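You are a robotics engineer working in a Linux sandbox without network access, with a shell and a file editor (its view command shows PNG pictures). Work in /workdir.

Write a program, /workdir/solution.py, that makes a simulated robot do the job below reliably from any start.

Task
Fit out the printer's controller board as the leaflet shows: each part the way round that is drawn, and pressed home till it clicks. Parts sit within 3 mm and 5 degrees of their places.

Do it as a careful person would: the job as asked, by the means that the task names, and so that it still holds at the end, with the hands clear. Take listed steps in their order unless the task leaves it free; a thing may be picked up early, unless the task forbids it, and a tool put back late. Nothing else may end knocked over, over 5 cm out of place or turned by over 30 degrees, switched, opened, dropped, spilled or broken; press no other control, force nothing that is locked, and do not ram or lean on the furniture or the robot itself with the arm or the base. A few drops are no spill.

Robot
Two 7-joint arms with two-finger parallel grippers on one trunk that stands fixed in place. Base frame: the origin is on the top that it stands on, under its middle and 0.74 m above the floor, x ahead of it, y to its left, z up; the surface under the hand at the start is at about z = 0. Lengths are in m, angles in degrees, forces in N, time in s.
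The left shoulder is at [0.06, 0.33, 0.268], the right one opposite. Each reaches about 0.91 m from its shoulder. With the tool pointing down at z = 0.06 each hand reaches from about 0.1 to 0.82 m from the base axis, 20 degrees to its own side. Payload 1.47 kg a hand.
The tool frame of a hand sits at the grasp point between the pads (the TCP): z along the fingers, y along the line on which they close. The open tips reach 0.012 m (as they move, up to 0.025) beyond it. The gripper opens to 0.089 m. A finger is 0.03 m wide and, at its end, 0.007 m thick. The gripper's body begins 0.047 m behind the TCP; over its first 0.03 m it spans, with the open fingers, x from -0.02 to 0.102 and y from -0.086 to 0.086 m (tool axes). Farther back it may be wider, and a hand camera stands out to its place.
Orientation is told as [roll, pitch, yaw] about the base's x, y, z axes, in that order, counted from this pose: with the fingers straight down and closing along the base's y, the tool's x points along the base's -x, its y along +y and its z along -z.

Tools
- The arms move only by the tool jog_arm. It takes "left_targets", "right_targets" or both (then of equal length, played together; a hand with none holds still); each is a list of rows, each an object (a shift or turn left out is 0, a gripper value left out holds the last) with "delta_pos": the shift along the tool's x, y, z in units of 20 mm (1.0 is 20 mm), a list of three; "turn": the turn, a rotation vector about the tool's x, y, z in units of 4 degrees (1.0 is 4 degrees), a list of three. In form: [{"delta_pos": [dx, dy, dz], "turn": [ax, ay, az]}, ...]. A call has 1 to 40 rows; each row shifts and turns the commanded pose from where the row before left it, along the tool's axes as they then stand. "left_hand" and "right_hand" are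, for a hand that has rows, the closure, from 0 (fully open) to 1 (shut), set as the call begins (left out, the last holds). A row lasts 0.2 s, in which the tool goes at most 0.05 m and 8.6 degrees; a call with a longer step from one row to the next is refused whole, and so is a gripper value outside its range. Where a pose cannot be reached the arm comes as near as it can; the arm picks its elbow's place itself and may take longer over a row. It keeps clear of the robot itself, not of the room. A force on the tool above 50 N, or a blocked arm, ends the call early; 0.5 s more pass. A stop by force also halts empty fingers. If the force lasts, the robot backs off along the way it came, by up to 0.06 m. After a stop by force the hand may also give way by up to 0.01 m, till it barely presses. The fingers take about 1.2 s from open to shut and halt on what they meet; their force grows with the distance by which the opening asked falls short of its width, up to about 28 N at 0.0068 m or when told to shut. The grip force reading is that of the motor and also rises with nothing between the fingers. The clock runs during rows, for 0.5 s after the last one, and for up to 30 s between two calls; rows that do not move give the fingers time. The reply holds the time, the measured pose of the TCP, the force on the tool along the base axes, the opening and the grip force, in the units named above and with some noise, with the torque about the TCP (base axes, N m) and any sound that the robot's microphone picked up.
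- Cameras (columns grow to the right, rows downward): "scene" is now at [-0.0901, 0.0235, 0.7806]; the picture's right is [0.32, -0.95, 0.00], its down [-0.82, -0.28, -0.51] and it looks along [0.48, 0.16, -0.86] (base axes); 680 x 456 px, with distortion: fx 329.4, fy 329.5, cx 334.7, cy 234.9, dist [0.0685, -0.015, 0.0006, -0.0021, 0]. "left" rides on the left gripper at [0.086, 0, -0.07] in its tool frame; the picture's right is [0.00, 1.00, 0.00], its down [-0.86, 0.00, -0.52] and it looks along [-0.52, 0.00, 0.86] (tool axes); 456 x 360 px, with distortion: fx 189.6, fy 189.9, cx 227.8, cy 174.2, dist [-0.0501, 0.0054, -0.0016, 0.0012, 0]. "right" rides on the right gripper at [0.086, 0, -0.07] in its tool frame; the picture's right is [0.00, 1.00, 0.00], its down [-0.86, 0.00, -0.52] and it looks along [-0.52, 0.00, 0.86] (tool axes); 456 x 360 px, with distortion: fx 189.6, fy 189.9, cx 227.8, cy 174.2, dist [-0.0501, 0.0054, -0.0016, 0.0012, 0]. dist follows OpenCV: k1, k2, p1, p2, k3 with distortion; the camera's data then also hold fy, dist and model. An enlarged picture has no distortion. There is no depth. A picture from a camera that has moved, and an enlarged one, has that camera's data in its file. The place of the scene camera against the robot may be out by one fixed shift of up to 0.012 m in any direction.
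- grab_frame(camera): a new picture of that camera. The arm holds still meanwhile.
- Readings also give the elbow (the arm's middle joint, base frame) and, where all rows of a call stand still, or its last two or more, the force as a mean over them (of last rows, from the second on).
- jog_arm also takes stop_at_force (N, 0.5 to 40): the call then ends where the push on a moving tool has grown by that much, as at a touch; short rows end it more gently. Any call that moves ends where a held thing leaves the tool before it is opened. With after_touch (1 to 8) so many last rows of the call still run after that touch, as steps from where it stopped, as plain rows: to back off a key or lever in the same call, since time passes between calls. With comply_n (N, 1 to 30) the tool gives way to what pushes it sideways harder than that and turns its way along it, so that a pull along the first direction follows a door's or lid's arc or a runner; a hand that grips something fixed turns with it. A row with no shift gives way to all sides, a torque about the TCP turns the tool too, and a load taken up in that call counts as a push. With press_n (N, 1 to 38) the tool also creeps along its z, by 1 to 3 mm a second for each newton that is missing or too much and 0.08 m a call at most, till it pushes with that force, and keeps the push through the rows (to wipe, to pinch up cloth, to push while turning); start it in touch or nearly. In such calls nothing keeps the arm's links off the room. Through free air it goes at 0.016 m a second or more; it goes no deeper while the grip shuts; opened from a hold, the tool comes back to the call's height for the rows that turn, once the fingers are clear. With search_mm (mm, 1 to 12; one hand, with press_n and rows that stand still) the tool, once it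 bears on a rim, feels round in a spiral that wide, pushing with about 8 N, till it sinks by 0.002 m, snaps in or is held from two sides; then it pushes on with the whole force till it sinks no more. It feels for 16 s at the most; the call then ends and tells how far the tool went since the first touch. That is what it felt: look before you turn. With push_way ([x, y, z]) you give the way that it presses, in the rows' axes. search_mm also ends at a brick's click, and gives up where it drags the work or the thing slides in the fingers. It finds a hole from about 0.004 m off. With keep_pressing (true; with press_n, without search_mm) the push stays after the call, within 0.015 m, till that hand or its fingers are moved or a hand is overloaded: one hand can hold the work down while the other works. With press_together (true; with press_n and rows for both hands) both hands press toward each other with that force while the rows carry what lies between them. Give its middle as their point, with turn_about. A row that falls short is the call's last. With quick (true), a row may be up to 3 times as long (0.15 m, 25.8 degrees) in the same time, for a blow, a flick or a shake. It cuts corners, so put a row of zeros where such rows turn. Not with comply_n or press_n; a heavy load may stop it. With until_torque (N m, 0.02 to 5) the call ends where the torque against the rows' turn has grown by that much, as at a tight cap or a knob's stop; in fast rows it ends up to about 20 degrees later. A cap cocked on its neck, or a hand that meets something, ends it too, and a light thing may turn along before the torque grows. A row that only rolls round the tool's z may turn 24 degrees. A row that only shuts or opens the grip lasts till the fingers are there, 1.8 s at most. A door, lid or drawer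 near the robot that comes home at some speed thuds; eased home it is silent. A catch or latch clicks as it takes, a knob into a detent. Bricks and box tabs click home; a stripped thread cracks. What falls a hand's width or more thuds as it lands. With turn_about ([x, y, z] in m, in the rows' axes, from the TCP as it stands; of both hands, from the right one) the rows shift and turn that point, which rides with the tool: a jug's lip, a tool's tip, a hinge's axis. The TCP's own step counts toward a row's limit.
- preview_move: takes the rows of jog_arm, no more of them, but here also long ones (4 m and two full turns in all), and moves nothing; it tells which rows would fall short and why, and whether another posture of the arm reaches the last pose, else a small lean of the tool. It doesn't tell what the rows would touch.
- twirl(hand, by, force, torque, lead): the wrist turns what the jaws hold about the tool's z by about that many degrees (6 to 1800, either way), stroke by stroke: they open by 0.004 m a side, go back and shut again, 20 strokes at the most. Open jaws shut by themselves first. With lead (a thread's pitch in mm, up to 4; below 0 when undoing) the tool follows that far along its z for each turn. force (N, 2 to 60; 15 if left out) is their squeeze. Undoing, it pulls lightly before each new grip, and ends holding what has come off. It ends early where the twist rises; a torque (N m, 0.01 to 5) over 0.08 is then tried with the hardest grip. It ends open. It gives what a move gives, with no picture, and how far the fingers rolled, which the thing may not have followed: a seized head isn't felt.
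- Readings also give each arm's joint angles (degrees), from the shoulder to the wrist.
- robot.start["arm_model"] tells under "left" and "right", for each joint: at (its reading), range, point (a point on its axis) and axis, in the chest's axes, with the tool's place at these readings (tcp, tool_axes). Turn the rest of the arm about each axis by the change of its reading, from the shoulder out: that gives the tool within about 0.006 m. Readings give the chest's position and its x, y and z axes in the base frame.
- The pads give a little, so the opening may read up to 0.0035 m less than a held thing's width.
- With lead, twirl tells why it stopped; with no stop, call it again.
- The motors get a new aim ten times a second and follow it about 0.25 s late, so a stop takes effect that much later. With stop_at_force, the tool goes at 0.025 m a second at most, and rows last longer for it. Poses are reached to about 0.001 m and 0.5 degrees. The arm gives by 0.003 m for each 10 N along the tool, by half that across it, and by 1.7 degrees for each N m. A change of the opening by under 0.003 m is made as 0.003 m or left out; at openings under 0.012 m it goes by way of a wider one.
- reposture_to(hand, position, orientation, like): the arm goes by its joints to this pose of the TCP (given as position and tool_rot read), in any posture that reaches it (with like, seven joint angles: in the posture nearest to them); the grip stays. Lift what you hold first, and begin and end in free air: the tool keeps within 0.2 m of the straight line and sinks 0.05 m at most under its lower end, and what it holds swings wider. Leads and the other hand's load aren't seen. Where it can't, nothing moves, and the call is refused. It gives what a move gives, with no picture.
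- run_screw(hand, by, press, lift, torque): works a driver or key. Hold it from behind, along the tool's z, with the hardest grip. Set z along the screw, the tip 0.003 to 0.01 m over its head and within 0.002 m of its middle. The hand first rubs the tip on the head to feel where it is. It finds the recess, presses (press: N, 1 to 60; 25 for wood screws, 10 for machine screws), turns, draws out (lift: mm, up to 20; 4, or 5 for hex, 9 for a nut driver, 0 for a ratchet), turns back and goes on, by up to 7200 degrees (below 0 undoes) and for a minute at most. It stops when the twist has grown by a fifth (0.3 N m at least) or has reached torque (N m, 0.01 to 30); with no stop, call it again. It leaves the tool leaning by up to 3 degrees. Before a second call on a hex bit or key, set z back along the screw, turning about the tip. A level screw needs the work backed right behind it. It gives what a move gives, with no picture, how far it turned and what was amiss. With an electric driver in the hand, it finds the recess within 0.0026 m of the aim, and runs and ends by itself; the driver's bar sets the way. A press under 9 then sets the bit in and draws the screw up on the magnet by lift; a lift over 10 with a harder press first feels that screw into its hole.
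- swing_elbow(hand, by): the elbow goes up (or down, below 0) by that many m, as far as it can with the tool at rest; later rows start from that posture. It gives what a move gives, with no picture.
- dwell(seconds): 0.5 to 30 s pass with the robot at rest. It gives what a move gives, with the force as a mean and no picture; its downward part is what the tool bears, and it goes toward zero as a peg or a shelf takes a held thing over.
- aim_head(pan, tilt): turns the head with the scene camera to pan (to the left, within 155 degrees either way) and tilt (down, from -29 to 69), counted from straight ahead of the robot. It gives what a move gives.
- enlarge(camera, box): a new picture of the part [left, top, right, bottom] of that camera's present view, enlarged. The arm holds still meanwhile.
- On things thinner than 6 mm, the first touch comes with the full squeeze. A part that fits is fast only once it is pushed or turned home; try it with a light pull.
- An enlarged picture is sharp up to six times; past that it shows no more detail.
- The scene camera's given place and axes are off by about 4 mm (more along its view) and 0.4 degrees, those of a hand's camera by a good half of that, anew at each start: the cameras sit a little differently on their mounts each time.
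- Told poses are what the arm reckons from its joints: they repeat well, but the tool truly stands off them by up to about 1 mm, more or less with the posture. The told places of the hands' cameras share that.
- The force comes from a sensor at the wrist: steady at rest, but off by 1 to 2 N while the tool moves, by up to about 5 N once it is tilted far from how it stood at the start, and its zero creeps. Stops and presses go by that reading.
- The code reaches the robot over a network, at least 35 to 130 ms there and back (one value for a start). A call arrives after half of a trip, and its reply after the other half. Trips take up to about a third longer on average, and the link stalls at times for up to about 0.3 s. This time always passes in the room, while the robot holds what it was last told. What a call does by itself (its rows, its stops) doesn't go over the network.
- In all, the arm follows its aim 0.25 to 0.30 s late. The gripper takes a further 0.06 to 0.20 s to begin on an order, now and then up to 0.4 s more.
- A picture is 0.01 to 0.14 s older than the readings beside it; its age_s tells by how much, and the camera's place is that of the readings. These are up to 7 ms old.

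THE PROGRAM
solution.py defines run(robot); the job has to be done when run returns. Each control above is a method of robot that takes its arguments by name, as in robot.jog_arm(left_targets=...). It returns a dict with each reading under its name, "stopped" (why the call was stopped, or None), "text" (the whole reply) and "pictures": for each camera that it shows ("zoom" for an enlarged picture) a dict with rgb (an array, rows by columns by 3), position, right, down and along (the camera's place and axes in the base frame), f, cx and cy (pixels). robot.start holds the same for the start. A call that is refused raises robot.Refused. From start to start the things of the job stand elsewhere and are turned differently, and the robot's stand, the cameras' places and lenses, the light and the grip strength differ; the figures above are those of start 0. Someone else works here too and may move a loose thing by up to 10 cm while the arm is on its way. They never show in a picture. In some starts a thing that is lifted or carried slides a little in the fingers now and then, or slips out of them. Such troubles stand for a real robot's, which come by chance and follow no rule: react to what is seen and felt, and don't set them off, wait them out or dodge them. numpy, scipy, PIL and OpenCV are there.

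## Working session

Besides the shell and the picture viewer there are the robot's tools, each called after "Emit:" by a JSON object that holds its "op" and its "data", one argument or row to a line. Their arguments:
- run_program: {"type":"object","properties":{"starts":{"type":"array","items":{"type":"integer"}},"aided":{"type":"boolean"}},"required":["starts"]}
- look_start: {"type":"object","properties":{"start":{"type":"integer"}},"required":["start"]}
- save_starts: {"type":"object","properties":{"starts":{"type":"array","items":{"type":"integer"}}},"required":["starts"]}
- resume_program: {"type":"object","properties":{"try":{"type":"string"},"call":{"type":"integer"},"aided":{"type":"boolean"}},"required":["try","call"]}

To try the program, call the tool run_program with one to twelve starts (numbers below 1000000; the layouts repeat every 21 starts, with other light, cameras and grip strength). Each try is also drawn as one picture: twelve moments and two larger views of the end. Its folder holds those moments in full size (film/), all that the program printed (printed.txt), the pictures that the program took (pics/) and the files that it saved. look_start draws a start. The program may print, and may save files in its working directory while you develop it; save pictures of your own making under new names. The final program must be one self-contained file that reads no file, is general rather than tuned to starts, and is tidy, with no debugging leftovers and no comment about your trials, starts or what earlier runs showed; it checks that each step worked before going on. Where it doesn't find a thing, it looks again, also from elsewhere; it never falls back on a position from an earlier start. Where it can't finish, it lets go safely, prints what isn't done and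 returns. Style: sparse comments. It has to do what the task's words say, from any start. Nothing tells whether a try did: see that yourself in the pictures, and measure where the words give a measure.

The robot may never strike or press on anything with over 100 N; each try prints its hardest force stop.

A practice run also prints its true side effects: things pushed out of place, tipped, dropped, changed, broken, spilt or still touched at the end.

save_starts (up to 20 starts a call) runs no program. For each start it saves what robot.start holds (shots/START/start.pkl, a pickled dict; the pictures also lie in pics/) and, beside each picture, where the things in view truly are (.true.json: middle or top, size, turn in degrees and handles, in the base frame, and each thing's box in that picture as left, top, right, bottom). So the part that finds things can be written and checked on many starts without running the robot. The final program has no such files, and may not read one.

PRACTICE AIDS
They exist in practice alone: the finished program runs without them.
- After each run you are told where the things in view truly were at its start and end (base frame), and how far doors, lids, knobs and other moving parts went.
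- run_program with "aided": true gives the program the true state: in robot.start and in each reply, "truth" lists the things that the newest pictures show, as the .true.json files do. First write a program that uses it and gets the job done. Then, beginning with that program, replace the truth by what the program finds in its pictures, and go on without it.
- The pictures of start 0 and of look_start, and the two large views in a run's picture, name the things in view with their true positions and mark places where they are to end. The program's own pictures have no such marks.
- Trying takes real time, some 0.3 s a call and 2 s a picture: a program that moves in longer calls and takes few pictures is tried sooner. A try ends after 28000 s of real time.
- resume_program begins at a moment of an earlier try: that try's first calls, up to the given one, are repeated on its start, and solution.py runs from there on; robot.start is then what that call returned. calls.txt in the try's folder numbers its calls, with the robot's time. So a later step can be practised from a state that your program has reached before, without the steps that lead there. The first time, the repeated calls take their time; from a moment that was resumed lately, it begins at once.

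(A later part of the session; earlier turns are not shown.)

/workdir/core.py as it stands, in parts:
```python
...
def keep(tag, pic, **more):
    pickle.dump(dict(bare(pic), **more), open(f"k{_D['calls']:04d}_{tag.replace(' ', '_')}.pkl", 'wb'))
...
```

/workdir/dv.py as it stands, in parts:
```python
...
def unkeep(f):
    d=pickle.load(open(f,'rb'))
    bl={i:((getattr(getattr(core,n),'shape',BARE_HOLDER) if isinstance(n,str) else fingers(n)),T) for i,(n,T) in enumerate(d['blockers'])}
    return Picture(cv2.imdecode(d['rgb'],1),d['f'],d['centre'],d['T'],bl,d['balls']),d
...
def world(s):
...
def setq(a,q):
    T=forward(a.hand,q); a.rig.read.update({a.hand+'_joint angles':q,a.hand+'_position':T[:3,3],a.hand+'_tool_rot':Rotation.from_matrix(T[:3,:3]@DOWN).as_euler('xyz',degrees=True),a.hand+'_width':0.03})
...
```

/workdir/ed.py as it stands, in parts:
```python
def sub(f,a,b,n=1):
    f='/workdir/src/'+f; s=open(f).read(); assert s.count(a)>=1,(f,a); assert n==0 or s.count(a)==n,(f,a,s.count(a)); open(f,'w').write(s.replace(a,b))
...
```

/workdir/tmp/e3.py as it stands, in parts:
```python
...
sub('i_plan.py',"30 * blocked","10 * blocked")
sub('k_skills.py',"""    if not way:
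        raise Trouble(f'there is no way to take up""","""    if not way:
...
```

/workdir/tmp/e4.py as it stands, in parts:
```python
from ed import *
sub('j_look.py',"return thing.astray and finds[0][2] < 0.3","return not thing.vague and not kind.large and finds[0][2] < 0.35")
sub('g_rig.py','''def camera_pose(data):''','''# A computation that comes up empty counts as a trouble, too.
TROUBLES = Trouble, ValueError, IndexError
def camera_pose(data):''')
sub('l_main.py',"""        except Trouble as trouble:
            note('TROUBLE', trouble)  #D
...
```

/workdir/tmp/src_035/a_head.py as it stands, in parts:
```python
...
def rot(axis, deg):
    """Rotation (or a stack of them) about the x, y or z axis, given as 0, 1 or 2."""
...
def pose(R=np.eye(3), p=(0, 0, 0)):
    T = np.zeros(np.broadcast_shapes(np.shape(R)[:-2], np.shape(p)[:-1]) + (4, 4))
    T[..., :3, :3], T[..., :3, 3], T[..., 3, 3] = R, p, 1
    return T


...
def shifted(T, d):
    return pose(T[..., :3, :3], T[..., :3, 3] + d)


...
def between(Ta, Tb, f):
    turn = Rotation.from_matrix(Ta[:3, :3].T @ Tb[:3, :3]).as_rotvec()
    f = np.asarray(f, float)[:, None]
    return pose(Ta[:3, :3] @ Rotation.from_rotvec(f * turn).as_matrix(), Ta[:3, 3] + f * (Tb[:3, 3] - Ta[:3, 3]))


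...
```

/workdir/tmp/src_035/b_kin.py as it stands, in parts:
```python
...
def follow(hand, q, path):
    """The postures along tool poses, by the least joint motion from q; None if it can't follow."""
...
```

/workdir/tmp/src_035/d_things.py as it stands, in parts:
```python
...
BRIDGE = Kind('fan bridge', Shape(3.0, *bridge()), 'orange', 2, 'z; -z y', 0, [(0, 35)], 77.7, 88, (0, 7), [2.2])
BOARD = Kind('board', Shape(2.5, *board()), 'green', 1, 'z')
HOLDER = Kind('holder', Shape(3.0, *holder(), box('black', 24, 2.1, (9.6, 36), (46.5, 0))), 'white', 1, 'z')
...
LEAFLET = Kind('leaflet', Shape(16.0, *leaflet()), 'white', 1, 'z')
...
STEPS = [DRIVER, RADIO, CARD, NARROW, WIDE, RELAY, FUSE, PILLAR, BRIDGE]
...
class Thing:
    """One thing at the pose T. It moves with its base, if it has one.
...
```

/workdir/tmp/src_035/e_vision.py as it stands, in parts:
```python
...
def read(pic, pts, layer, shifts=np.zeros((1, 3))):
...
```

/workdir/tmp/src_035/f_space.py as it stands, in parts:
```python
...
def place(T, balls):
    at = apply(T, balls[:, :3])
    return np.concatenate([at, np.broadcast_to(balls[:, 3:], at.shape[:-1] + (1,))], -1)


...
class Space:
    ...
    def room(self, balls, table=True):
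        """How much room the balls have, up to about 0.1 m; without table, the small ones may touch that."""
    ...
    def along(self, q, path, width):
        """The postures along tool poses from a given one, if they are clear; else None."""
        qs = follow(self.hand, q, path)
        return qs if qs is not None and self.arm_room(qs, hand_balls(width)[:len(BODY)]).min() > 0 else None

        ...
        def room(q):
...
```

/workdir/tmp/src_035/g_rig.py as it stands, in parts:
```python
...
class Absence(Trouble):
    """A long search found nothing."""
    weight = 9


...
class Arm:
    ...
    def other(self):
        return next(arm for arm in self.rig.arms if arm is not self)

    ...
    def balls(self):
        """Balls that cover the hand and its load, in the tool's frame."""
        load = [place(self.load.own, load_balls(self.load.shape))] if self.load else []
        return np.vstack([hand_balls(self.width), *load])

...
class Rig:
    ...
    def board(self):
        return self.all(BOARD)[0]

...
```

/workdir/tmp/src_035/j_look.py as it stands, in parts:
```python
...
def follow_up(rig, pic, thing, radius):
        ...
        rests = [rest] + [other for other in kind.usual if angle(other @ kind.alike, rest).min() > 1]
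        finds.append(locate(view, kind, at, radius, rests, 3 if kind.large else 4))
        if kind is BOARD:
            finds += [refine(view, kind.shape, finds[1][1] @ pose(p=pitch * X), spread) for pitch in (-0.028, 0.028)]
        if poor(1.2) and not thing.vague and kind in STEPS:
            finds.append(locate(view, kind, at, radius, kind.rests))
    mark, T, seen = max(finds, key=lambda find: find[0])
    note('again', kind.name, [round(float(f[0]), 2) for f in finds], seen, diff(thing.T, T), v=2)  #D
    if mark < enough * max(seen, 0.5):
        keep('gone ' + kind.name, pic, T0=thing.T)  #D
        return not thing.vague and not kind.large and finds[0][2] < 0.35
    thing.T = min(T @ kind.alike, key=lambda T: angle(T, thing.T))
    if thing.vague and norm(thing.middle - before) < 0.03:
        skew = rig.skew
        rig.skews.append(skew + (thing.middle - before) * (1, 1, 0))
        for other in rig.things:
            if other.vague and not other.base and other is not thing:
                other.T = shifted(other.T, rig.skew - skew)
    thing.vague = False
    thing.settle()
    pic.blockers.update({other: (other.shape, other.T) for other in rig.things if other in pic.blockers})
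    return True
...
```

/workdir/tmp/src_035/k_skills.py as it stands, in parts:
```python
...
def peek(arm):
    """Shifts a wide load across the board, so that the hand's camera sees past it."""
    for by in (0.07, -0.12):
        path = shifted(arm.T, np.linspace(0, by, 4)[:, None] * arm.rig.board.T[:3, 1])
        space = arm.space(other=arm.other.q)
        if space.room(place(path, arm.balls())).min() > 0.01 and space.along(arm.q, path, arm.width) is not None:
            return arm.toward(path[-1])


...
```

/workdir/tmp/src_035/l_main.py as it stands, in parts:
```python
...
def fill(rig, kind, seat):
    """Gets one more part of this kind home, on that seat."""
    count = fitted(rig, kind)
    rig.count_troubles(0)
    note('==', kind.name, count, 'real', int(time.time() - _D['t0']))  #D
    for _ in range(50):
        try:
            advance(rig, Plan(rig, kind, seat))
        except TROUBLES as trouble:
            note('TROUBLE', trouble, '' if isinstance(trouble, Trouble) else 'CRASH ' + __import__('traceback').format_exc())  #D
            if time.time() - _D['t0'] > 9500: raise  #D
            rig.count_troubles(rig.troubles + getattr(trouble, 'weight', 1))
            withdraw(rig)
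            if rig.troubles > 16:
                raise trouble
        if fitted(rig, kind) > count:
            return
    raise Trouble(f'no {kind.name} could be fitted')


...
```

View /workdir/tmp/o.jpg

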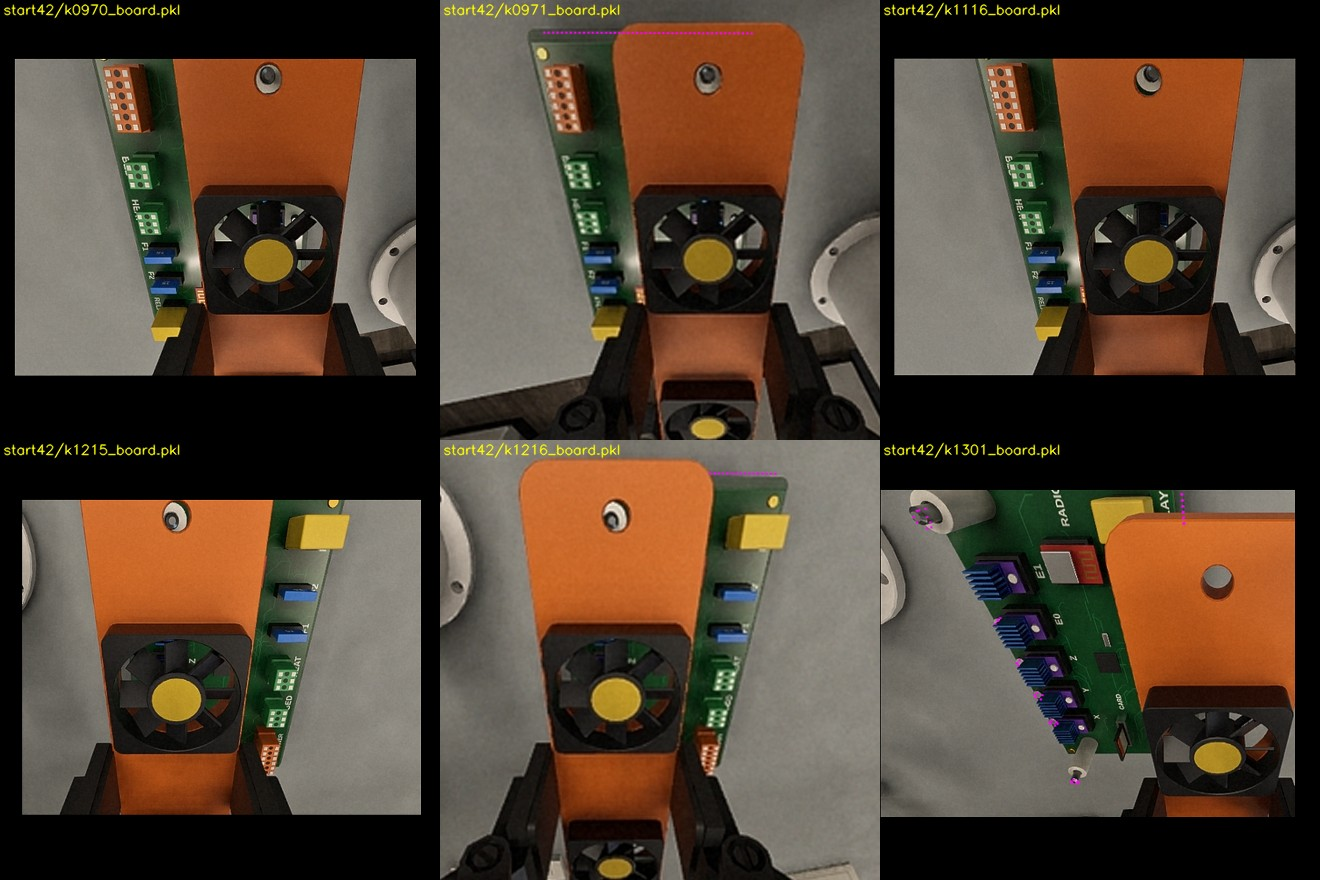

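```bash
cd /workdir; cat > tmp/e170.py <<'E'
from ed import *
sub('j_look.py',"""    if mark < enough * max(seen, 0.5):
        keep('gone ' + kind.name, pic, T0=thing.T)  #D
        return not thing.vague and not kind.large and finds[0][2] < 0.35
""","""    if mark < enough * max(seen, 0.5):
        mark, T, seen = finds[0]
        if thing.vague or kind is not BOARD or mark < enough * max(seen, 0.15):
            keep('gone ' + kind.name, pic, T0=thing.T)  #D
            return not thing.vague and not kind.large and seen < 0.35
""")
sub('k_skills.py',"""    for by in (0.07, -0.12):
        path = shifted(arm.T, np.linspace(0, by, 4)[:, None] * arm.rig.board.T[:3, 1])
        space = arm.space(other=arm.other.q)
""","""    space, across = arm.space(other=arm.other.q), arm.rig.board.T[:3, 1]
    for turn, by in itertools.product((0, 25, -25), (0.07, -0.12, 0.045, -0.08)):
        path = between(arm.T, shifted(arm.T @ pose(rot(2, turn)), by * across), np.linspace(0, 1, 4))
""")
sub('g_rig.py',"weight = 9","weight = 13")
sub('l_main.py',"rig.troubles > 16","rig.troubles > 24")
sub('l_main.py',"range(50)","range(80)")
E
PYTHONPATH=$PYTHONPATH:. python tmp/e170.py; python build.py; cat src/f_space.py; grep -n "troubles" src/*.py
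```

```text
# ---------------------------------------------------------------- clearance

# Balls (x, y, z, radius) that cover each link of the left arm, in the link's axes; the right arm is its mirror image.
LINKS = {1: [(0, 0, 0, 58), (0, -60, 0, 62), (0, -50, 65, 60), (0, -15, 135, 58)],
         2: [(0, 0, 195, 52), (25, 0, 250, 54), (52, 0, 293, 52)],
         3: [(0, 45, 0, 50), (0, 88, 0, 50), (-35, 90, 50, 50), (-70, 72, 100, 52), (-77, 20, 122, 54)],
         4: [(0, 0, -160, 46), (0, 25, -105, 50), (0, 52, -50, 44), (0, 50, 0, 46)],
         5: [(0, 0, 0, 46), (-40, 0, 0, 48), (-76, 0, 0, 48), (-76, 0, 50, 46)]}
BODY = [(0, 0, -150, 48), *[(2, y, z, 36) for y in (-22, 22) for z in (-118, -90)],
        *[(4, y, -66, 28) for y in (-28, 0, 28)], *[(-44, -5, z, 22) for z in (-90, -112)],
        (94, 0, -81, 27), (66, 0, -102, 15), (45, 0, -122, 15)]
COLUMN = [(0, 0, z, r) for z, r in ((-255, 66), (-215, 60), (-170, 58), (-120, 58), (-65, 60))]
FOOT = [(*spot, z, 21) for spot in 33 * rot(2, np.arange(0, 360, 30))[:, :2, 0] for z in (14, 36)]
MAST = [(x, 0, 88, 40) for x in (44, 10, -25, -60, -95)] + [(10 - z / 6, 0, z, 45) for z in range(150, 800, 55)]
PARK, PARK_ASIDE = np.array([[turn, -12, 0, 40, 0, 150, 0.0] for turn in (20, -70)])


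def hand_balls(width):
    """Balls that cover the hand: the small ones are its fingers."""
    tip, half = tip_reach(width) / MM, width / MM / 2
    side = [(x, half + 3.4, tip - z, 3.6) for x in np.linspace(-12.4, 12.4, 6) for z in (3.5, 8.5)]
    side += [(x, half + 3.4, tip - z, 3.8) for x in (-12.4, 12.4) for z in (14, 20, 26, 32)]
    side += [(x, half + y, tip - 1.2, 1.2) for x in (-14.3, 14.3) for y in (1.2, 5.6)]
    side += [(x, half + 7.5, tip - z, 7) for x in (-4, 4) for z in (15.5, 24, 32)]
    side += [(x, y, z, 12) for x in (-6, 6) for y, z in ((half + 11, tip - 44), (half + 27, tip - 53), (half + 41, tip - 64))]
    side = np.array(side)
    return np.vstack([BODY, side, side * (1, -1, 1, 1)]) * MM


def place(T, balls):
    at = apply(T, balls[:, :3])
    return np.concatenate([at, np.broadcast_to(balls[:, 3:], at.shape[:-1] + (1,))], -1)


def arm_balls(hand, q):
    F, mirror = frames(hand, q), np.array([1, -SIGN[hand][0], 1, 1]) * MM
    return np.concatenate([place(F[i], balls * mirror) for i, balls in LINKS.items()], -2)


def column_balls(hand):
    return place(pose(p=SHOULDER[hand]), np.array(COLUMN) * MM)


def load_balls(shape):
    half = (shape.hi - shape.lo) / 2
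    if shape.radius < 0.05:
        return np.array([[*shape.middle, shape.radius]])
    spots = grid(spaced(-half[0], half[0], 0.02), spaced(-half[1], half[1], 0.02), [0]) + shape.middle
    return np.c_[spots, np.full(len(spots), 0.016)]


def boxes_of(thing):
    """The boxes (pose, low corner, high corner) that an arm must stay out of."""
    shape, T = thing.shape, thing.T
    if thing.kind is LEAFLET:
        return [(T, (-0.22, 0, -0.3), (0.22, 0.305, 0.006)), (T @ inv(LEAFLET.usual[0]), (-0.26, 0.16, 0), (0.26, 0.6, 0.32))]
    if thing.kind.large:
        boxes = shape.bounds[np.ptp(shape.bounds, axis=1).min(1) > MM]
        # The finger tips may come down to the board's face.
        boxes[np.abs(boxes[:, 1, 2] - DECK) < 0.003, :, 2] = DECK - 0.003, DECK - 0.0015
        return [(T, lo, hi) for lo, hi in boxes]
    return [(T, shape.lo, shape.hi)]


def clearance(things, pts):
    """About how far points are from the table and the solids of these things; below zero inside them."""
    gaps = pts[..., 2]
    for thing in things:
        if norm(pts - thing.middle).min() < thing.shape.radius + 0.01:
            local = apply(inv(thing.T), pts)[..., None, :]
            gaps = np.minimum(gaps, np.maximum(thing.shape.bounds[:, 0] - local, local - thing.shape.bounds[:, 1]).max(-1).min(-1))
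    return gaps


def apart(a, b):
    """The least gap between two sets of balls."""
    d = norm(a[..., :, None, :3] - b[..., None, :, :3]) - a[..., :, None, 3] - b[..., None, :, 3]
    return d.min((-1, -2))


class Space:
    """What one arm has to keep clear of: the table, the things, the robot, and all beyond the known work area."""

    def __init__(self, hand, things, balls, area, barred=()):
        self.hand, self.column, self.barred = hand, column_balls(hand), barred
        self.balls = np.vstack([np.array(FOOT + MAST) * MM, balls])
        boxes = [b for thing in things for b in boxes_of(thing)] or [(np.eye(4), -Z, -Z)]
        self.boxes = inv(np.array([T @ pose(p=np.add(lo, hi) / 2) for T, lo, hi in boxes]))
        self.half = np.array([np.subtract(hi, lo) / 2 for _, lo, hi in boxes])
        self.sides = rot(2, np.arange(0, 360, 15.0))[:, :, 0]
        self.hull = (np.array(area) @ self.sides.T).max(0)

    def inside(self, p):
        return (self.hull - p @ self.sides.T).min(-1)

    def room(self, balls, table=True):
        """How much room the balls have, up to about 0.1 m; without table, the small ones may touch that."""
        p, r = balls[..., :3], balls[..., 3]
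        spots = p.reshape(-1, 3)
        mid, reach = (spots.min(0) + spots.max(0)) / 2, norm(np.ptp(spots, axis=0)) / 2 + r.max() + 0.1
        d = np.minimum(self.inside(p) + 0.24, np.where(table | (r > 0.01), p[..., 2], 1.0))
        near = norm(np.maximum(np.abs(self.boxes[:, :3, :3] @ mid + self.boxes[:, :3, 3]) - self.half, 0)) < reach
        if near.any():
            local = (p @ self.boxes[near, :3, :3].reshape(-1, 3).T).reshape(*r.shape, -1, 3) + self.boxes[near, :3, 3]
            d = np.minimum(d, norm(np.maximum(np.abs(local) - self.half[near], 0)).min(-1))
        near = self.balls[norm(self.balls[:, :3] - mid) - self.balls[:, 3] < reach]
        return np.minimum((d - r).min(-1), apart(balls, near) if len(near) else 1.0)

    def hand_room(self, T, width, table=True):
        balls, wide = hand_balls(width), hand_balls(max(width, 0.07))
        bulky = balls[:, 3:] > 0.01
        # The robot keeps a hand off the arms' columns as if it were wide open.
        balls, wide = (place(T, some + bulky * (0, 0, 0, 4 * MM)) for some in (balls, np.where(bulky, wide, balls)))
        return np.minimum(self.room(balls, table), apart(wide, np.vstack([column_balls(hand) for hand in HANDS])) - 5 * MM)

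    def arm_room(self, q, extra):
        """The room of the links, and of the hand (extra: its balls) against its own arm."""
        links, hand = arm_balls(self.hand, q), place(forward(self.hand, q), extra)
        own = np.minimum(apart(links[..., 12:, :], self.column), apart(links[..., 14:, :], links[..., :4, :]))
        return np.min([self.room(links) - 0.015, own - 0.01, apart(hand, links[..., :13, :]) - 0.01], 0)

    def stance(self, path, near, width):
        """The easiest clear postures along tool poses, leaning to those near a given one; None if there are none."""
        qs = postures(self.hand, path[0], margin=9)
        for q in self.barred:
            qs = qs[np.abs(qs - q).max(1) > 30]
        if not len(qs):
            return None
        qs = qs[np.argsort(strain(self.hand, qs) + norm(qs - near) / 250)]
        body = hand_balls(width)[:len(BODY)]
        for some in np.array_split(qs, len(qs) // 24 + 1):
            for q in some[self.arm_room(some, body) > 0.004][::4]:
                along = self.along(q, path, width)
                if along is not None:
                    return along
        return None

    def along(self, q, path, width):
        """The postures along tool poses from a given one, if they are clear; else None."""
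        qs = follow(self.hand, q, path)
        return qs if qs is not None and self.arm_room(qs, hand_balls(width)[:len(BODY)]).min() > 0 else None

    def route(self, start, goal, balls, rng, shunned=(), margin=0.03, low=False):
        """Postures to pass, in straight joint moves, on a clear way from one to the other; None if none is found.

        It keeps away from the middles of the shunned moves. A low way keeps the tool near the table and over the work area.
        """
        tools = forward(self.hand, np.array([start, goal]))[:, :3, 3]
        ceiling, border = tools[:, 2].max() + 0.15, min(self.inside(tools).min(), 0) - 0.07

        def room(q):
            T = forward(self.hand, q)
            hand, tool = place(T, balls), T[..., :3, 3]
            high = (hand[..., 2] - hand[..., 3]).min(-1) - 0.05
            if low:
                high = np.min([high, ceiling - tool[..., 2], self.inside(tool) - border], 0)
            for a, b in shunned:
                high = np.where(norm(q - (a + b) / 2) < 0.35 * norm(b - a), -1, high)
            return np.min([self.arm_room(q, balls) + 0.02, self.room(hand), apart(hand, self.column), high], 0)

        def free(a, b):
            f = np.linspace(0, 1, int(np.abs(b - a).max() / 3) + 2)[:, None]
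            qs = a + f * (b - a)
            need = np.minimum(margin, np.min([ends[i] + np.abs(qs - q).max(1) / 3000 for i, q in enumerate((start, goal))], 0))
            return all((room(qs[i::4]) > need[i::4]).all() for i in range(min(4, len(qs))))

        ends = np.minimum(room(np.array([start, goal])), margin) - 0.004
        if free(start, goal):
            return [goal]
        mix = rng.random((600 if low else 300, 2)) ** (1, 5 if low else 1.5)
        vias = start + mix[:, :1] * (goal - start)
        vias[:, [1, 3, 5]] += mix[:, 1:] * (PARK - vias)[:, [1, 3, 5]]
        vias = np.clip(vias + rng.normal(0, 40, vias.shape) * rng.random((len(vias), 1)), LOW + 12, HIGH - 12)
        vias = vias[np.argsort(norm(vias - start) + norm(vias - goal))]
        vias = vias[room(vias) > margin + 0.01]
        for via in vias[:50]:
            if free(start, via) and free(via, goal):
                return [via, goal]
        trees = [[start]], [[goal]]
        for i in range((150 if low else 500) if len(vias) else 0):
            aim = vias[rng.integers(len(vias))] + rng.normal(0, 25, 7)
            path = min(trees[i % 2], key=lambda path: norm(path[-1] - aim))
            via = np.clip(path[-1] + unit(aim - path[-1]) * rng.uniform(8, 50), LOW + 10, HIGH - 10)
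            if free(path[-1], via):
                trees[i % 2].append(path + [via])
                rest = min(trees[1 - i % 2], key=lambda path: norm(path[-1] - via))
                if free(via, rest[-1]):
                    stops, way = (path + [via] + rest[::-1])[::1 - 2 * (i % 2)], []
                    while len(stops) > 1:
                        stops = stops[next((j for j in range(len(stops) - 1, 1, -1) if free(stops[0], stops[j])), 1):]
                        way.append(stops[0])
                    return way
        return None


def legs(hand, start, goal):
    """Stops along a straight move of the joints, between which the tool stays near a straight line."""
    for count in range(1, 9):
        stops = np.linspace(start, goal, count + 1)
        paths = forward(hand, np.linspace(stops[:-1], stops[1:], 9))[..., :3, 3]
        sag = (np.minimum(paths[0], paths[-1]) - paths)[..., 2].max()
        if norm(paths - np.linspace(paths[0], paths[-1], 9)).max() < 0.12 and sag < 0.03:
            break
    return stops[1:]


def strain(hand, q):
    """How awkward postures are: near the joints' stops, with a low or swung elbow, a wrist bent back, or nearly singular."""
    F = frames(hand, q)
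    ease = np.linalg.svd(jacobian(hand, F) / np.repeat([0.3, 1], 3)[:, None], compute_uv=False)[..., -1]
    stops = (((2 * q - LOW - HIGH) / (HIGH - LOW)) ** 8).sum(-1)
    wrist = ramp(q[..., 5], 25, -5) + ramp(np.abs(q[..., 4]), 90, 140) + ramp(q[..., 3], 45, 30)
    return 2 * stops + 0.15 / (ease + 0.02) + 6 * (0.57 - F[3][..., 2, 3]) + (q[..., 2] / 100) ** 2 + 1.5 * wrist
src/g_rig.py:88:        balls[:len(COLUMN) + len(LINKS[1]), 3] += 0 if self.rig.troubles % 2 else 0.015
src/g_rig.py:287:        self.clicks = self.troubles = 0
src/g_rig.py:310:    def count_troubles(self, count):
src/g_rig.py:312:        self.troubles = count
src/g_rig.py:321:        return 0.5 * self.troubles * self.rng.random()
src/h_find.py:169:    if mark > (0.19 if rig.troubles < Absence.weight else 0.1) and np.mean(gaps < -MM) < 0.25:
src/h_find.py:197:        if lost or rig.troubles > 3:
src/i_plan.py:191:        found.append((cost.min() + rig.rng.normal(0, 0.3 + 0.1 * rig.troubles), shifts[cost.argmin()]))
src/i_plan.py:262:    for i in np.argsort(cost - np.minimum(room, 0.085) + rig.rng.normal(0, 0.002 + 0.005 * rig.troubles, len(cost))):
src/k_skills.py:117:    if not kind.large and not thing.base and (len(rig.tried) > 2 - thing.astray or not way and (thing.astray or rig.troubles > 1)):
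src/k_skills.py:124:        thing.misses += rig.troubles > 5
src/l_main.py:56:    rig.count_troubles(0)
src/l_main.py:64:            rig.count_troubles(rig.troubles + getattr(trouble, 'weight', 1))
src/l_main.py:66:            if rig.troubles > 24:
```

```bash
cd /workdir; cat > t92.py <<'E'
from dv import *
rig=world(0)
pic,d=unkeep(glob.glob('runs/035_start42/k0969_held*')[0])
_,b=unkeep('runs/035_start42/k0970_board.pkl')
board=rig.board; board.T=b['T0']
rig.things=[t for t in rig.things if t.kind in (BOARD,HOLDER,LEAFLET)]
for k in STEPS[:-1]:
    for s in k.seats: rig.things.append(Thing(k,board.T@s,board))
arm=rig.arms[0]; setq(arm,d['q']); rig.read['left_width']=0.046; arm.aim=arm.T
br=Thing(BRIDGE,arm.T@d['held'],arm); rig.things.append(br)
space, across = arm.space(other=arm.other.q), arm.rig.board.T[:3, 1]
print(arm.T[:3,3], across)
for turn, by in itertools.product((0, 25, -25), (0.07, -0.12, 0.045, -0.08)):
    path = between(arm.T, shifted(arm.T @ pose(rot(2, turn)), by * across), np.linspace(0, 1, 4))
    print(turn,by,space.room(place(path, arm.balls())).min().round(3), space.along(arm.q, path, arm.width) is not None, follow(arm.hand,arm.q,path) is not None)
E
OMP_NUM_THREADS=1 timeout 200 python t92.py
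```

```text
[0.23426409 0.34588013 0.18427195] [-0.87245491 -0.48869461  0.        ]
0 0.07 0.065 False True
0 -0.12 0.065 False False
0 0.045 0.064 False True
0 -0.08 0.065 True True
25 0.07 0.065 False True
25 -0.12 0.065 False False
25 0.045 0.065 False True
25 -0.08 0.064 False False
-25 0.07 0.064 False True
-25 -0.12 0.065 False False
-25 0.045 0.064 False True
-25 -0.08 0.065 True True
```

```bash
cd /workdir; for s in 50 61; do grep -n -B12 -A6 "did not close" runs/035_start$s/log.txt | cut -c1-230; echo ------; done | head -120
```

```text
622-850s c563 FITTED fuse [] [297.9 213.0 53.5] -131.29
623-850s c563 == fuse 1 real 2882
624-850s c563 way fuse [195.6 279.4 2.2] right open 24.20 12.20 tilt 30.24
625-    . 854s c564 rep l [20.0 -12.0 0.0 40.0 0.0 150.0 -15.9] off 1.00 [217.3 272.8 660.3]
626-    . 858s c565 rep r [40.5 14.2 1.3 60.1 15.2 109.3 7.0] off 3.24 [381.2 45.1 464.3]
627-    . 861s c566 rep r [60.7 40.0 2.6 80.9 30.4 68.3 -106.3] off 2.98 [246.3 262.9 121.1]
628-    . 861s c567 again fuse [1.52, 1.51] 1.00 [0.3 -0.0 -0.1 -0.7 -0.0 -0.1]
629-    . 863s c569 fit fuse 0.98 [0.0 -0.0 0.3 0.1 -0.0 -0.1]
630-    . 867s c571 ! jog_arm stopped in row 6 (right hand): the force on the tool changed by as much as was asked; the commanded pose now l {}
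631-    . 867s c571 touch [-0.5 0.3 -0.9 0.1 -0.1 0.1] 0.89 [0.1 -1.1 1.5]
632-    . 870s c573 ! jog_arm stopped in row 1 (right hand): the held thing left the tool; the commanded pose is now the measured one {}
633-871s c574 shut right fuse 0.00 for 12.20 F [19.4] [0.0 -0.8 2.4] [1.4 0.5 -2.7 0.1 -0.0 0.1]
634:871s c574 TROUBLE the fingers did not close on the fuse 
635-872s c575 way fuse [195.6 279.5 2.2] right open 24.20 12.20 tilt 30.24
636-    . 875s c576 rep r [61.6 39.5 1.4 81.7 31.4 67.9 -106.3] off 2.76 [246.1 262.3 121.1]
637-    . 875s c577 again fuse [0.37, 1.55] 1.00 [0.9 3.7 -8.5 9.7 -0.0 0.7]
638-    . 878s c580 fit fuse 0.88 [0.0 0.0 0.1 0.0 0.0 0.2]
639-    . 882s c582 ! jog_arm stopped in row 6 (right hand): the force on the tool changed by as much as was asked; the commanded pose now l {}
640-    . 882s c582 touch [0.0 0.6 -0.6 -0.0 -0.2 0.1] 0.60 [0.0 -0.9 1.9]
641-884s c584 shut right fuse 18.40 for 12.20 F [28.5] [0.0 -0.9 1.6] [0.1 0.5 0.3 -0.0 -0.1 0.1]
642:884s c584 TROUBLE the fingers did not close on the fuse 
643-887s c586 TROUBLE the fuse has to be looked at anew 
644-888s c587 search fuse [197.2 288.3 0.0] 36
645-    . 891s c588 rep l [-70.0 -12.0 0.0 40.0 0.0 150.0 -15.6] off 4.10 [117.2 487.3 660.3]
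646-    . 892s c589 rep r [57.6 47.5 5.5 58.7 21.5 83.6 -97.2] off 0.40 [284.8 276.5 174.3]
647-    . 897s c590 rep r [84.1 21.2 -14.9 92.5 5.8 67.1 128.0] off 0.17 [239.7 214.8 213.9]
648-    . 899s c597 again board [1.31] 0.67 [-0.6 -0.4 0.3 0.0 -0.0 0.1]
------
616-    . 846s c557 rep r [24.3 -3.5 20.1 138.0 1.7 45.3 -134.9] off 6.10 [352.1 -42.9 130.6]
617-    . 846s c558 again fuse [1.52, 1.52] 0.99 [-0.0 1.1 1.3 -0.2 -0.1 -0.0]
618-846s c558 TROUBLE the fuse can not be taken up from here 
619-848s c559 way fuse [337.7 -41.3 2.2] left open 26.40 14.40 tilt 0.00
620-    . 853s c560 rep r [20.0 -12.0 0.0 40.0 0.0 150.0 -120.0] off 1.30 [217.3 -272.8 660.3]
621-    . 855s c561 rep l [26.8 -1.7 8.6 82.0 -1.3 98.8 -79.0] off 1.37 [428.2 74.6 450.8]
622-    . 857s c562 rep l [35.7 8.5 16.2 124.1 -3.2 47.8 -128.1] off 1.36 [355.7 -41.9 130.6]
623-    . 857s c563 again fuse [1.56, 1.56] 0.99 [-0.0 -0.4 0.4 0.2 -0.0 0.0]
624-    . 860s c565 fit fuse 0.93 [0.0 0.1 0.5 0.0 0.0 -0.3]
625-    . 864s c567 ! jog_arm stopped in row 7 (left hand): the force on the tool changed by as much as was asked; the commanded pose now li {}
626-    . 864s c567 touch [-0.0 0.0 0.8 0.0 -0.0 -0.1] 0.10 [0.3 0.3 0.3]
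627-866s c569 shut left fuse 18.50 for 14.40 F [28.0] [0.2 0.1 -0.2] [-0.1 0.1 0.1 0.0 -0.1 -0.1]
628:866s c569 TROUBLE the fingers did not close on the fuse 
629-869s c571 way fuse [159.4 14.5 2.2] right open 31.10 19.10 tilt 0.00
630-    . 873s c572 rep l [-18.4 -0.4 9.4 82.8 -2.6 96.9 -123.2] off 18.85 [511.1 413.2 438.1]
631-    . 875s c573 rep l [-70.0 -12.0 0.0 40.0 0.0 150.0 -120.0] off 4.70 [117.2 487.3 660.3]
632-    . 878s c574 rep r [41.3 -12.5 5.2 93.9 1.9 97.5 -30.1] off 1.23 [324.1 -35.4 447.5]
633-    . 881s c575 rep r [64.0 -13.1 10.0 148.0 3.2 45.0 60.2] off 2.31 [159.4 14.5 130.6]
634-    . 881s c576 again fuse [1.43, 1.43] 1.00 [-0.1 1.3 1.0 -0.3 -0.1 -0.0]
--
697-    . 973s c640 ! jog_arm None {'heard': 'snap'}
698-    . 973s c640 push 23 [3.2 -2.4 14.7] -3.70 1
699-973s c640 pressed fuse -0.34 1
700-976s c643 FITTED fuse [] [354.5 309.8 53.6] -135.22
701-976s c643 == fuse 1 real 3195
702-976s c643 way fuse [337.3 -41.6 2.2] left open 26.40 14.40 tilt 0.00
703-    . 980s c644 rep l [25.9 9.1 26.3 124.1 -5.4 47.9 -126.5] off 0.55 [355.3 -42.3 130.6]
704-    . 980s c645 again fuse [1.51, 1.52] 0.99 [0.1 -0.3 -0.1 -0.2 -0.1 0.0]
705-    . 982s c647 fit fuse 0.80 [0.0 0.1 0.3 -0.0 -0.0 0.0]
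706-    . 985s c649 ! jog_arm stopped in row 6 (left hand): the force on the tool changed by as much as was asked; the commanded pose now li {}
707-    . 985s c649 touch [-0.3 -0.1 0.8 -0.0 0.1 -0.3] -0.02 [0.6 0.1 -0.2]
708-988s c651 shut left fuse 18.50 for 14.40 F [28.5] [0.5 0.3 -0.6] [-0.1 -0.2 -0.3 -0.0 0.1 -0.3]
709:988s c651 TROUBLE the fingers did not close on the fuse 
710-990s c653 TROUBLE the fuse has to be looked at anew 
711-992s c654 search fuse [337.4 -41.8 0.0] 36
712-    . 996s c655 rep l [42.3 -19.3 6.4 146.8 8.7 27.7 12.0] off 0.62 [351.3 -5.4 222.2]
713-997s c662 suspects fuse (0.29, [339, -42, 2]) (0.0, [357, 134, 9]) (0.0, [395, -56, 9]) (0.0, [472, 243, 68])
714-    . 1019s c663 rep l [46.9 7.7 8.0 129.8 -1.6 42.6 -124.0] off 0.33 [322.5 -42.5 104.6]
715-    . 1022s c666 rep l [-11.7 -2.0 4.2 84.8 -0.8 96.4 -122.0] off 24.10 [507.3 392.7 437.1]
------
```

```bash
cd /workdir; grep -n -v "rep [lr]\|    \. .*\(push\|rock\|lower\|aim\|fit \|held\|resync\|! jog\)" runs/035_start56/log.txt | cut -c1-210 | awk 'NR>20 && NR<175'
```

```text
23:    . 20s c21 find pillar 0.86 [71.7 49.3 17.9] 2 False
24:    . 20s c21 find pillar 0.85 [-7.6 105.4 17.9] 1 False
25:    . 20s c21 find fuse 0.84 [514.6 355.3 2.2] 1 True
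26:    . 20s c21 find wide terminal 0.81 [970.9 192.2 6.8] 0 False
27:    . 20s c21 find fuse 0.80 [497.9 153.0 2.2] 1 False
28:    . 20s c21 find fuse 0.71 [506.1 423.4 2.2] 0 True
29:    . 20s c21 find fuse 0.67 [323.3 392.4 2.1] 0 False
30:    . 20s c21 find relay 0.47 [227.0 -574.8 7.4] 0 False
31:    . 20s c21 find wide terminal 0.45 [570.5 -425.1 6.8] 0 False
32:    . 20s c21 find pillar 0.44 [-7.3 343.8 18.0] 0 False
33:    . 20s c21 find pillar 0.42 [77.5 -264.0 18.0] 0 False
34:    . 20s c21 find pillar 0.40 [102.8 -14.8 18.0] 0 False
35:    . 20s c21 find pillar 0.35 [24.4 -264.3 18.0] 0 False
36:20s c21 == driver 0 real 221
37:20s c21 way driver [233.5 346.6 7.5] right open 32.40 20.40 tilt 0.00
40:    . 55s c24 again driver [1.77, 1.78] 1.00 [0.0 -1.6 -0.8 1.6 0.0 -0.1]
42:63s c28 shut right driver 20.50 for 20.40 F [27.9] [-0.1 0.4 0.4] [0.5 -0.4 -1.0 0.1 -0.1 0.1]
55:    . 78s c39 meet [-0.4 0.9 -0.4 0.1 0.1 0.3]
56:82s c41 shut left driver 14.00 for 13.90 F [27.8] [-2.0 3.3 -0.2] [0.2 -0.3 -0.2 0.1 -0.2 -0.1]
64:    . 90s c49 again board [1.75, 1.71, 0.94, 1.08] 0.86 [-1.7 2.6 -1.1 -0.0 -0.0 0.2]
70:100s c53 rim driver left -0.25
75:105s c56 lowered driver -4.60 of 6.20 [0.3 -0.3 -0.0 0.2 0.1 -0.1] [-1.4 -0.1 5.0] 0
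78:111s c61 FITTED driver [] [344.0 203.1 56.0] -135.57
79:111s c61 == driver 1 real 494
80:111s c61 way driver [317.5 376.1 7.5] left open 32.40 20.40 tilt 0.00
82:    . 114s c63 again driver [1.79, 1.79] 1.00 [-0.3 -1.2 -0.2 -0.4 -0.0 0.0]
84:120s c67 shut left driver 20.50 for 20.40 F [28.1] [-0.1 0.0 0.0] [0.1 0.1 0.3 0.2 0.1 0.2]
95:    . 135s c77 meet [0.3 0.8 0.3 -0.1 0.0 0.1]
96:139s c79 shut right driver 12.70 for 13.00 F [28.0] [-0.3 -0.1 0.1] [0.3 0.0 0.4 0.1 -0.1 0.2]
104:    . 150s c87 again board [1.62] 0.73 [1.2 -0.7 -0.5 -0.0 -0.0 0.4]
110:159s c91 rim driver right 0.10
118:166s c96 lowered driver -4.99 of 6.20 [0.5 -0.5 0.0 -0.3 0.2 -0.1] [0.4 1.4 5.1] 0
122:169s c99 in driver -4.82 [0.4 0.3 1.4 -0.5 0.4 0.2]
124:177s c104 proud driver 1.52 True [-0.9 0.3 -1.5 0.0 0.1 0.2]
129:182s c107 pressed driver -0.08 1
130:185s c110 FITTED driver [] [322.4 183.7 55.6] -135.19
131:185s c110 == driver 2 real 740
132:185s c110 way driver [509.3 340.0 7.5] left open 32.40 20.40 tilt 0.00
137:    . 193s c115 again driver [1.7, 1.73] 1.00 [0.3 1.7 3.2 0.5 0.0 -0.0]
138:    . 193s c115 again fan bridge [0.9, 0.89] 0.80 [2.7 0.5 -0.6 -0.1 -0.0 0.5]
143:201s c120 met [-0.8 1.1 -5.3 -0.3 -0.2 0.0] 13.23
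144:201s c120 TROUBLE the fingers met something 
145:202s c121 way driver [498.0 422.3 7.5] left open 32.40 20.40 tilt 0.00
148:    . 207s c124 again driver [1.28, 1.87] 1.00 [0.1 -0.3 -0.2 2.1 0.0 -0.1]
150:214s c128 shut left driver 20.50 for 20.40 F [27.9] [0.0 -0.3 0.2] [0.6 0.1 -0.4 -0.1 -0.1 0.0]
160:    . 225s c137 meet [-0.5 1.0 -0.3 -0.1 -0.0 -0.1]
161:229s c139 shut right driver 14.00 for 13.90 F [28.1] [0.0 -1.1 -0.1] [-0.1 0.0 -0.1 0.1 0.0 0.3]
169:    . 242s c147 again board [1.73] 0.85 [-0.8 0.3 0.2 -0.0 -0.0 -0.3]
175:251s c151 rim driver right 0.20
183:258s c156 lowered driver -5.00 of 6.20 [-0.2 -0.3 0.0 -0.0 0.0 -0.0] [-0.2 -0.3 11.2] 0
187:264s c161 FITTED driver [] [303.4 163.5 55.8] -135.40
188:264s c161 == driver 3 real 995
189:264s c161 way driver [509.9 343.6 7.5] left open 32.40 20.40 tilt 0.00
194:    . 273s c166 again driver [1.52, 1.55] 1.00 [-0.0 -0.3 -1.7 0.2 -0.0 -0.0]
196:280s c170 shut left driver 20.50 for 20.40 F [27.5] [0.3 0.1 0.1] [-0.4 -0.1 -0.2 -0.1 0.0 -0.1]
206:    . 295s c179 meet [-0.4 0.7 0.6 0.2 -0.1 0.1]
207:298s c181 shut right driver 14.00 for 13.90 F [27.7] [-0.2 -0.3 0.9] [0.1 0.2 -0.4 0.1 -0.0 -0.0]
215:    . 309s c189 again board [1.68] 0.76 [-0.1 -1.7 -0.3 -0.0 0.0 0.2]
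221:318s c193 rim driver right -0.50
229:325s c198 lowered driver -5.00 of 6.20 [-0.1 -0.3 0.0 0.0 -0.0 0.0] [0.7 0.1 11.4] 0
233:331s c203 FITTED driver [] [282.6 145.0 55.9] -135.24
234:331s c203 == driver 4 real 1207
235:331s c203 way driver [380.5 300.0 7.5] left open 32.40 20.40 tilt 0.00
240:    . 340s c208 again driver [1.8, 1.81] 1.00 [0.2 -0.4 1.3 -1.4 -0.0 0.1]
242:347s c212 shut left driver 20.50 for 20.40 F [27.7] [0.1 -0.3 0.3] [0.2 0.2 -0.0 -0.1 0.1 -0.1]
245:349s c214 lay driver [381.5 65.0 8.1] up [1.0 0.0 -0.1] tool -1.00
251:361s c221 way driver [370.0 65.0 7.5] left open 32.40 20.40 tilt 0.00
253:    . 363s c223 again driver [1.83, 1.82] 1.00 [0.2 -0.0 -0.0 0.6 0.0 -0.0]
255:369s c227 shut left driver 20.50 for 20.40 F [28.4] [0.2 0.0 0.3] [-0.2 -0.2 -0.3 0.0 0.1 -0.2]
265:    . 381s c236 meet [-0.5 1.4 -0.1 -0.1 0.1 0.1]
266:385s c238 shut right driver 14.00 for 13.90 F [28.1] [0.4 -0.4 0.2] [0.1 -0.2 -0.3 0.1 -0.1 0.1]
271:396s c244 TROUBLE the driver slipped out of the fingers 
272:398s c245 search driver [313.1 104.5 0.0] 36
274:    . 403s c253 again board [2.05] 0.90 [-0.1 0.5 0.3 0.0 0.1 -0.1]
275:403s c253 suspects driver (0.02, [400, 146, 11]) (0.02, [278, 48, 11]) (0.01, [350, 228, 61]) (0.01, [220, 384, 9])
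276:    . 403s c253 find driver 1.05 [398.0 147.8 11.5] 1 True
277:    . 403s c253 find driver 0.58 [278.9 46.9 11.5] 1 False
278:    . 403s c253 find driver 0.30 [494.1 151.0 11.6] 0 False
279:403s c253 way driver [278.9 46.9 11.5] right open 25.00 13.00 tilt 0.00
281:    . 436s c255 again driver [0.08, 0.28, 0.28] 1.00 [-5.8 0.6 -0.0 0.0 0.0 94.4]
282:436s c255 TROUBLE the driver is not where it was 
283:440s c256 search driver [313.1 104.5 0.0] 36
286:    . 447s c265 again board [2.03] 0.89 [-0.4 0.1 0.3 0.0 0.1 0.1]
287:447s c265 suspects driver (0.07, [398, 148, 11]) (0.03, [279, 48, 11]) (0.01, [220, 385, 9]) (0.01, [356, 230, 52])
294:494s c275 examine driver 0.36 [398.2 148.0 11.5] up [0.0 0.0 -1.0] level 0.00 buried 0.04 gap -3.31 []
295:494s c275 way driver [398.2 148.0 11.5] left open 27.20 15.20 tilt 30.00
298:    . 507s c278 again driver [1.61, 1.49] 1.00 [0.0 0.1 -0.0 0.0 0.0 0.1]
299:    . 507s c278 again wide terminal [1.14, 1.17] 0.64 [-3.4 0.1 -3.2 0.0 -0.8 0.0]
301:515s c282 shut left driver 15.20 for 15.20 F [28.1] [1.0 -0.9 0.1] [-0.4 -0.1 -0.1 0.0 0.0 -0.1]
304:517s c284 lay driver [310.0 -179.2 14.1] up [-0.0 0.9 -0.3] tool -0.76
310:532s c291 way driver [310.0 -190.0 10.2] right open 27.20 15.20 tilt 0.00
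316:    . 546s c297 again driver [0.81, 0.48, 0.88] 1.00 [-0.1 12.8 5.7 89.9 3.8 -3.8]
317:546s c297 way driver [309.9 -184.2 11.5] right open 27.20 15.20 tilt 30.00
319:    . 553s c299 again driver [0.41, 0.64, 0.85] 1.00 [1.2 -5.0 12.8 10.5 -122.1 -122.1]
320:553s c299 TROUBLE the driver has to be looked at anew 
321:559s c300 search driver [309.7 -190.5 0.0] 36
323:561s c308 suspects driver (0.12, [310, -192, 9]) (0.03, [520, -243, 13]) (0.02, [476, -304, 7]) (0.02, [563, -292, 9])
327:600s c315 examine driver 0.22 [309.7 -188.9 8.4] up [-0.0 0.9 -0.5] level None buried 0.00 gap 0.38 []
328:600s c315 way driver [309.7 -188.9 8.4] right open 27.20 15.20 tilt 0.09
330:    . 610s c317 again driver [1.62] 1.00 [0.2 -0.3 -0.2 0.0 -0.1 0.1]
332:616s c321 shut right driver 15.20 for 15.20 F [28.0] [0.2 -0.5 0.3] [0.1 0.6 -0.1 0.0 0.1 -0.0]
335:621s c324 lay driver [288.1 -183.1 12.2] up [0.0 1.0 0.0] tool -0.88
337:628s c325 refused r [49.9 -6.0 -9.3 152.9 52.0 71.8 -73.8] [101.5 17.1 -89.6 142.1 52.0 104.4 -6.7]
344:645s c333 way driver [280.0 -175.0 10.2] left open 27.20 15.20 tilt 0.00
355:    . 662s c344 again driver [0.63, 1.03, 1.03] 1.00 [-0.6 -0.0 8.8 -0.0 -6.1 -0.0]
357:674s c349 shut left driver 15.20 for 15.20 F [28.1] [0.4 -0.2 0.5] [-0.2 0.2 0.1 0.2 0.0 0.2]
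367:684s c356 lay driver [301.9 -196.9 22.7] up [0.0 1.0 0.0] tool -0.89
368:684s c356 refused l [24.5 -5.6 -7.5 144.5 83.3 45.3 -147.9] [39.9 1.8 22.7 135.8 -28.5 24.2 41.5]
369:684s c356 refused l [24.5 -5.6 -7.5 144.5 83.3 45.3 -147.9] [41.7 6.7 26.2 128.1 -23.8 37.0 23.3]
375:702s c363 way driver [310.0 -205.0 10.2] left open 27.20 15.20 tilt 0.00
378:    . 709s c366 again driver [0.6, 0.41, 0.97] 1.00 [-1.2 12.7 9.2 90.0 2.3 -2.3]
379:709s c366 way driver [307.5 -204.2 11.5] left open 27.20 15.20 tilt 30.00
382:    . 716s c369 again driver [0.65, 0.5, 1.04] 1.00 [0.6 -6.1 12.8 7.5 -123.6 -123.7]
383:716s c369 TROUBLE the driver has to be looked at anew 
384:716s c369 search driver [310.9 -208.3 0.0] 36
388:730s c379 suspects driver (0.22, [312, -209, 10]) (0.02, [454, -45, 9]) (0.01, [453, -58, 8]) (0.01, [440, -514, 10])
392:767s c386 examine driver 0.20 [310.5 -207.5 8.4] up [-0.0 0.9 -0.5] level None buried 0.00 gap 0.38 []
393:767s c386 way driver [310.5 -207.5 8.4] right open 27.20 15.20 tilt 0.35
398:    . 785s c391 again driver [1.5] 1.00 [-0.3 -0.9 -0.6 0.0 0.2 -0.1]
400:792s c395 shut right driver 15.20 for 15.20 F [28.2] [0.3 -0.1 0.8] [0.5 0.2 -0.2 0.0 -0.1 0.0]
403:796s c398 lay driver [378.1 88.1 12.2] up [0.0 1.0 0.0] tool -0.88
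409:814s c405 way driver [370.0 80.0 10.2] left open 27.20 15.20 tilt 0.00
414:    . 822s c410 again driver [-0.63, 0.17, 1.61] 1.00 [-0.0 12.9 31.0 90.0 0.3 -0.3]
415:822s c410 way driver [356.2 66.2 11.5] left open 27.20 15.20 tilt 30.00
418:    . 832s c413 again driver [1.49, 1.58] 1.00 [0.0 -2.0 0.2 0.0 0.0 0.5]
420:840s c417 shut left driver 15.20 for 15.20 F [27.9] [-0.6 0.5 0.5] [-0.1 -0.0 -0.6 -0.1 0.0 -0.3]
423:842s c419 lay driver [317.3 -227.4 14.1] up [-0.0 -0.9 -0.3] tool -0.77
429:855s c426 way driver [325.0 -235.0 10.2] left open 27.20 15.20 tilt 0.00
432:    . 859s c429 again driver [1.26, 1.25] 1.00 [-0.1 -0.7 -1.5 -0.0 -0.3 -0.0]
434:866s c433 shut left driver 15.20 for 15.20 F [28.1] [0.0 -0.3 0.5] [0.1 0.3 -0.5 -0.1 -0.0 0.1]
445:    . 882s c443 meet [-0.2 0.4 -0.5 -1.2 -0.5 0.4]
446:886s c445 shut right driver 13.20 for 13.00 F [27.9] [0.0 -0.6 0.3] [-0.1 0.0 0.2 0.1 0.3 0.2]
454:    . 897s c453 again board [1.39] 0.59 [-0.3 -0.0 -0.6 -0.0 0.0 -0.0]
460:905s c457 rim driver right 0.44
468:914s c462 lowered driver -4.77 of 6.20 [0.0 -0.2 0.0 0.1 0.2 -0.2] [-0.2 -0.6 12.1] 0
472:916s c465 in driver -4.43 [0.2 -0.2 1.8 -0.0 0.0 0.3]
474:924s c470 proud driver 1.21 True [-0.0 -0.6 -1.2 0.0 0.2 -0.2]
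478:928s c472 pressed driver -0.19 1
479:931s c475 FITTED driver [] [263.7 125.4 55.9] -135.34
480:931s c475 == radio 0 real 2919
481:931s c475 way radio [265.1 -63.4 7.6] right open 26.60 14.60 tilt 0.00
483:    . 934s c477 again radio [1.05, 1.07] 1.00 [2.3 4.8 0.2 -0.0 -0.0 0.1]
484:    . 934s c477 again holder [0.4, 0.4] 0.41 [1.5 1.3 -0.3 -0.1 -0.0 -0.3]
485:    . 934s c477 again narrow terminal [1.53, 1.61] 1.00 [-2.6 -0.1 -2.7 -0.0 1.2 -0.0]
486:934s c477 way radio [269.1 -66.9 7.6] right open 26.90 14.90 tilt 0.00
488:    . 938s c479 again radio [1.35, 1.35] 1.00 [-0.6 -0.9 -0.4 -0.0 -0.0 0.2]
490:943s c483 shut right radio 14.70 for 14.90 F [27.8] [0.4 0.2 0.5] [-0.2 0.1 -0.3 -0.1 0.1 0.2]
497:    . 950s c489 again board [1.33] 0.54 [0.0 0.0 0.1 0.1 0.0 0.0]
503:958s c493 rim radio right 0.15
511:966s c498 lowered radio -1.29 of 6.20 [-0.4 -0.1 0.0 0.2 0.1 0.2] [-0.2 -0.5 11.7] 0
518:977s c504 in radio -3.83 [0.2 0.5 2.4 0.0 0.1 0.4]
520:985s c509 proud radio 2.29 True [-0.1 0.0 -2.3 -0.1 0.1 -0.2]
525:990s c512 pressed radio -1.01 1
526:993s c515 FITTED radio [] [229.7 151.3 52.0] -135.32
```

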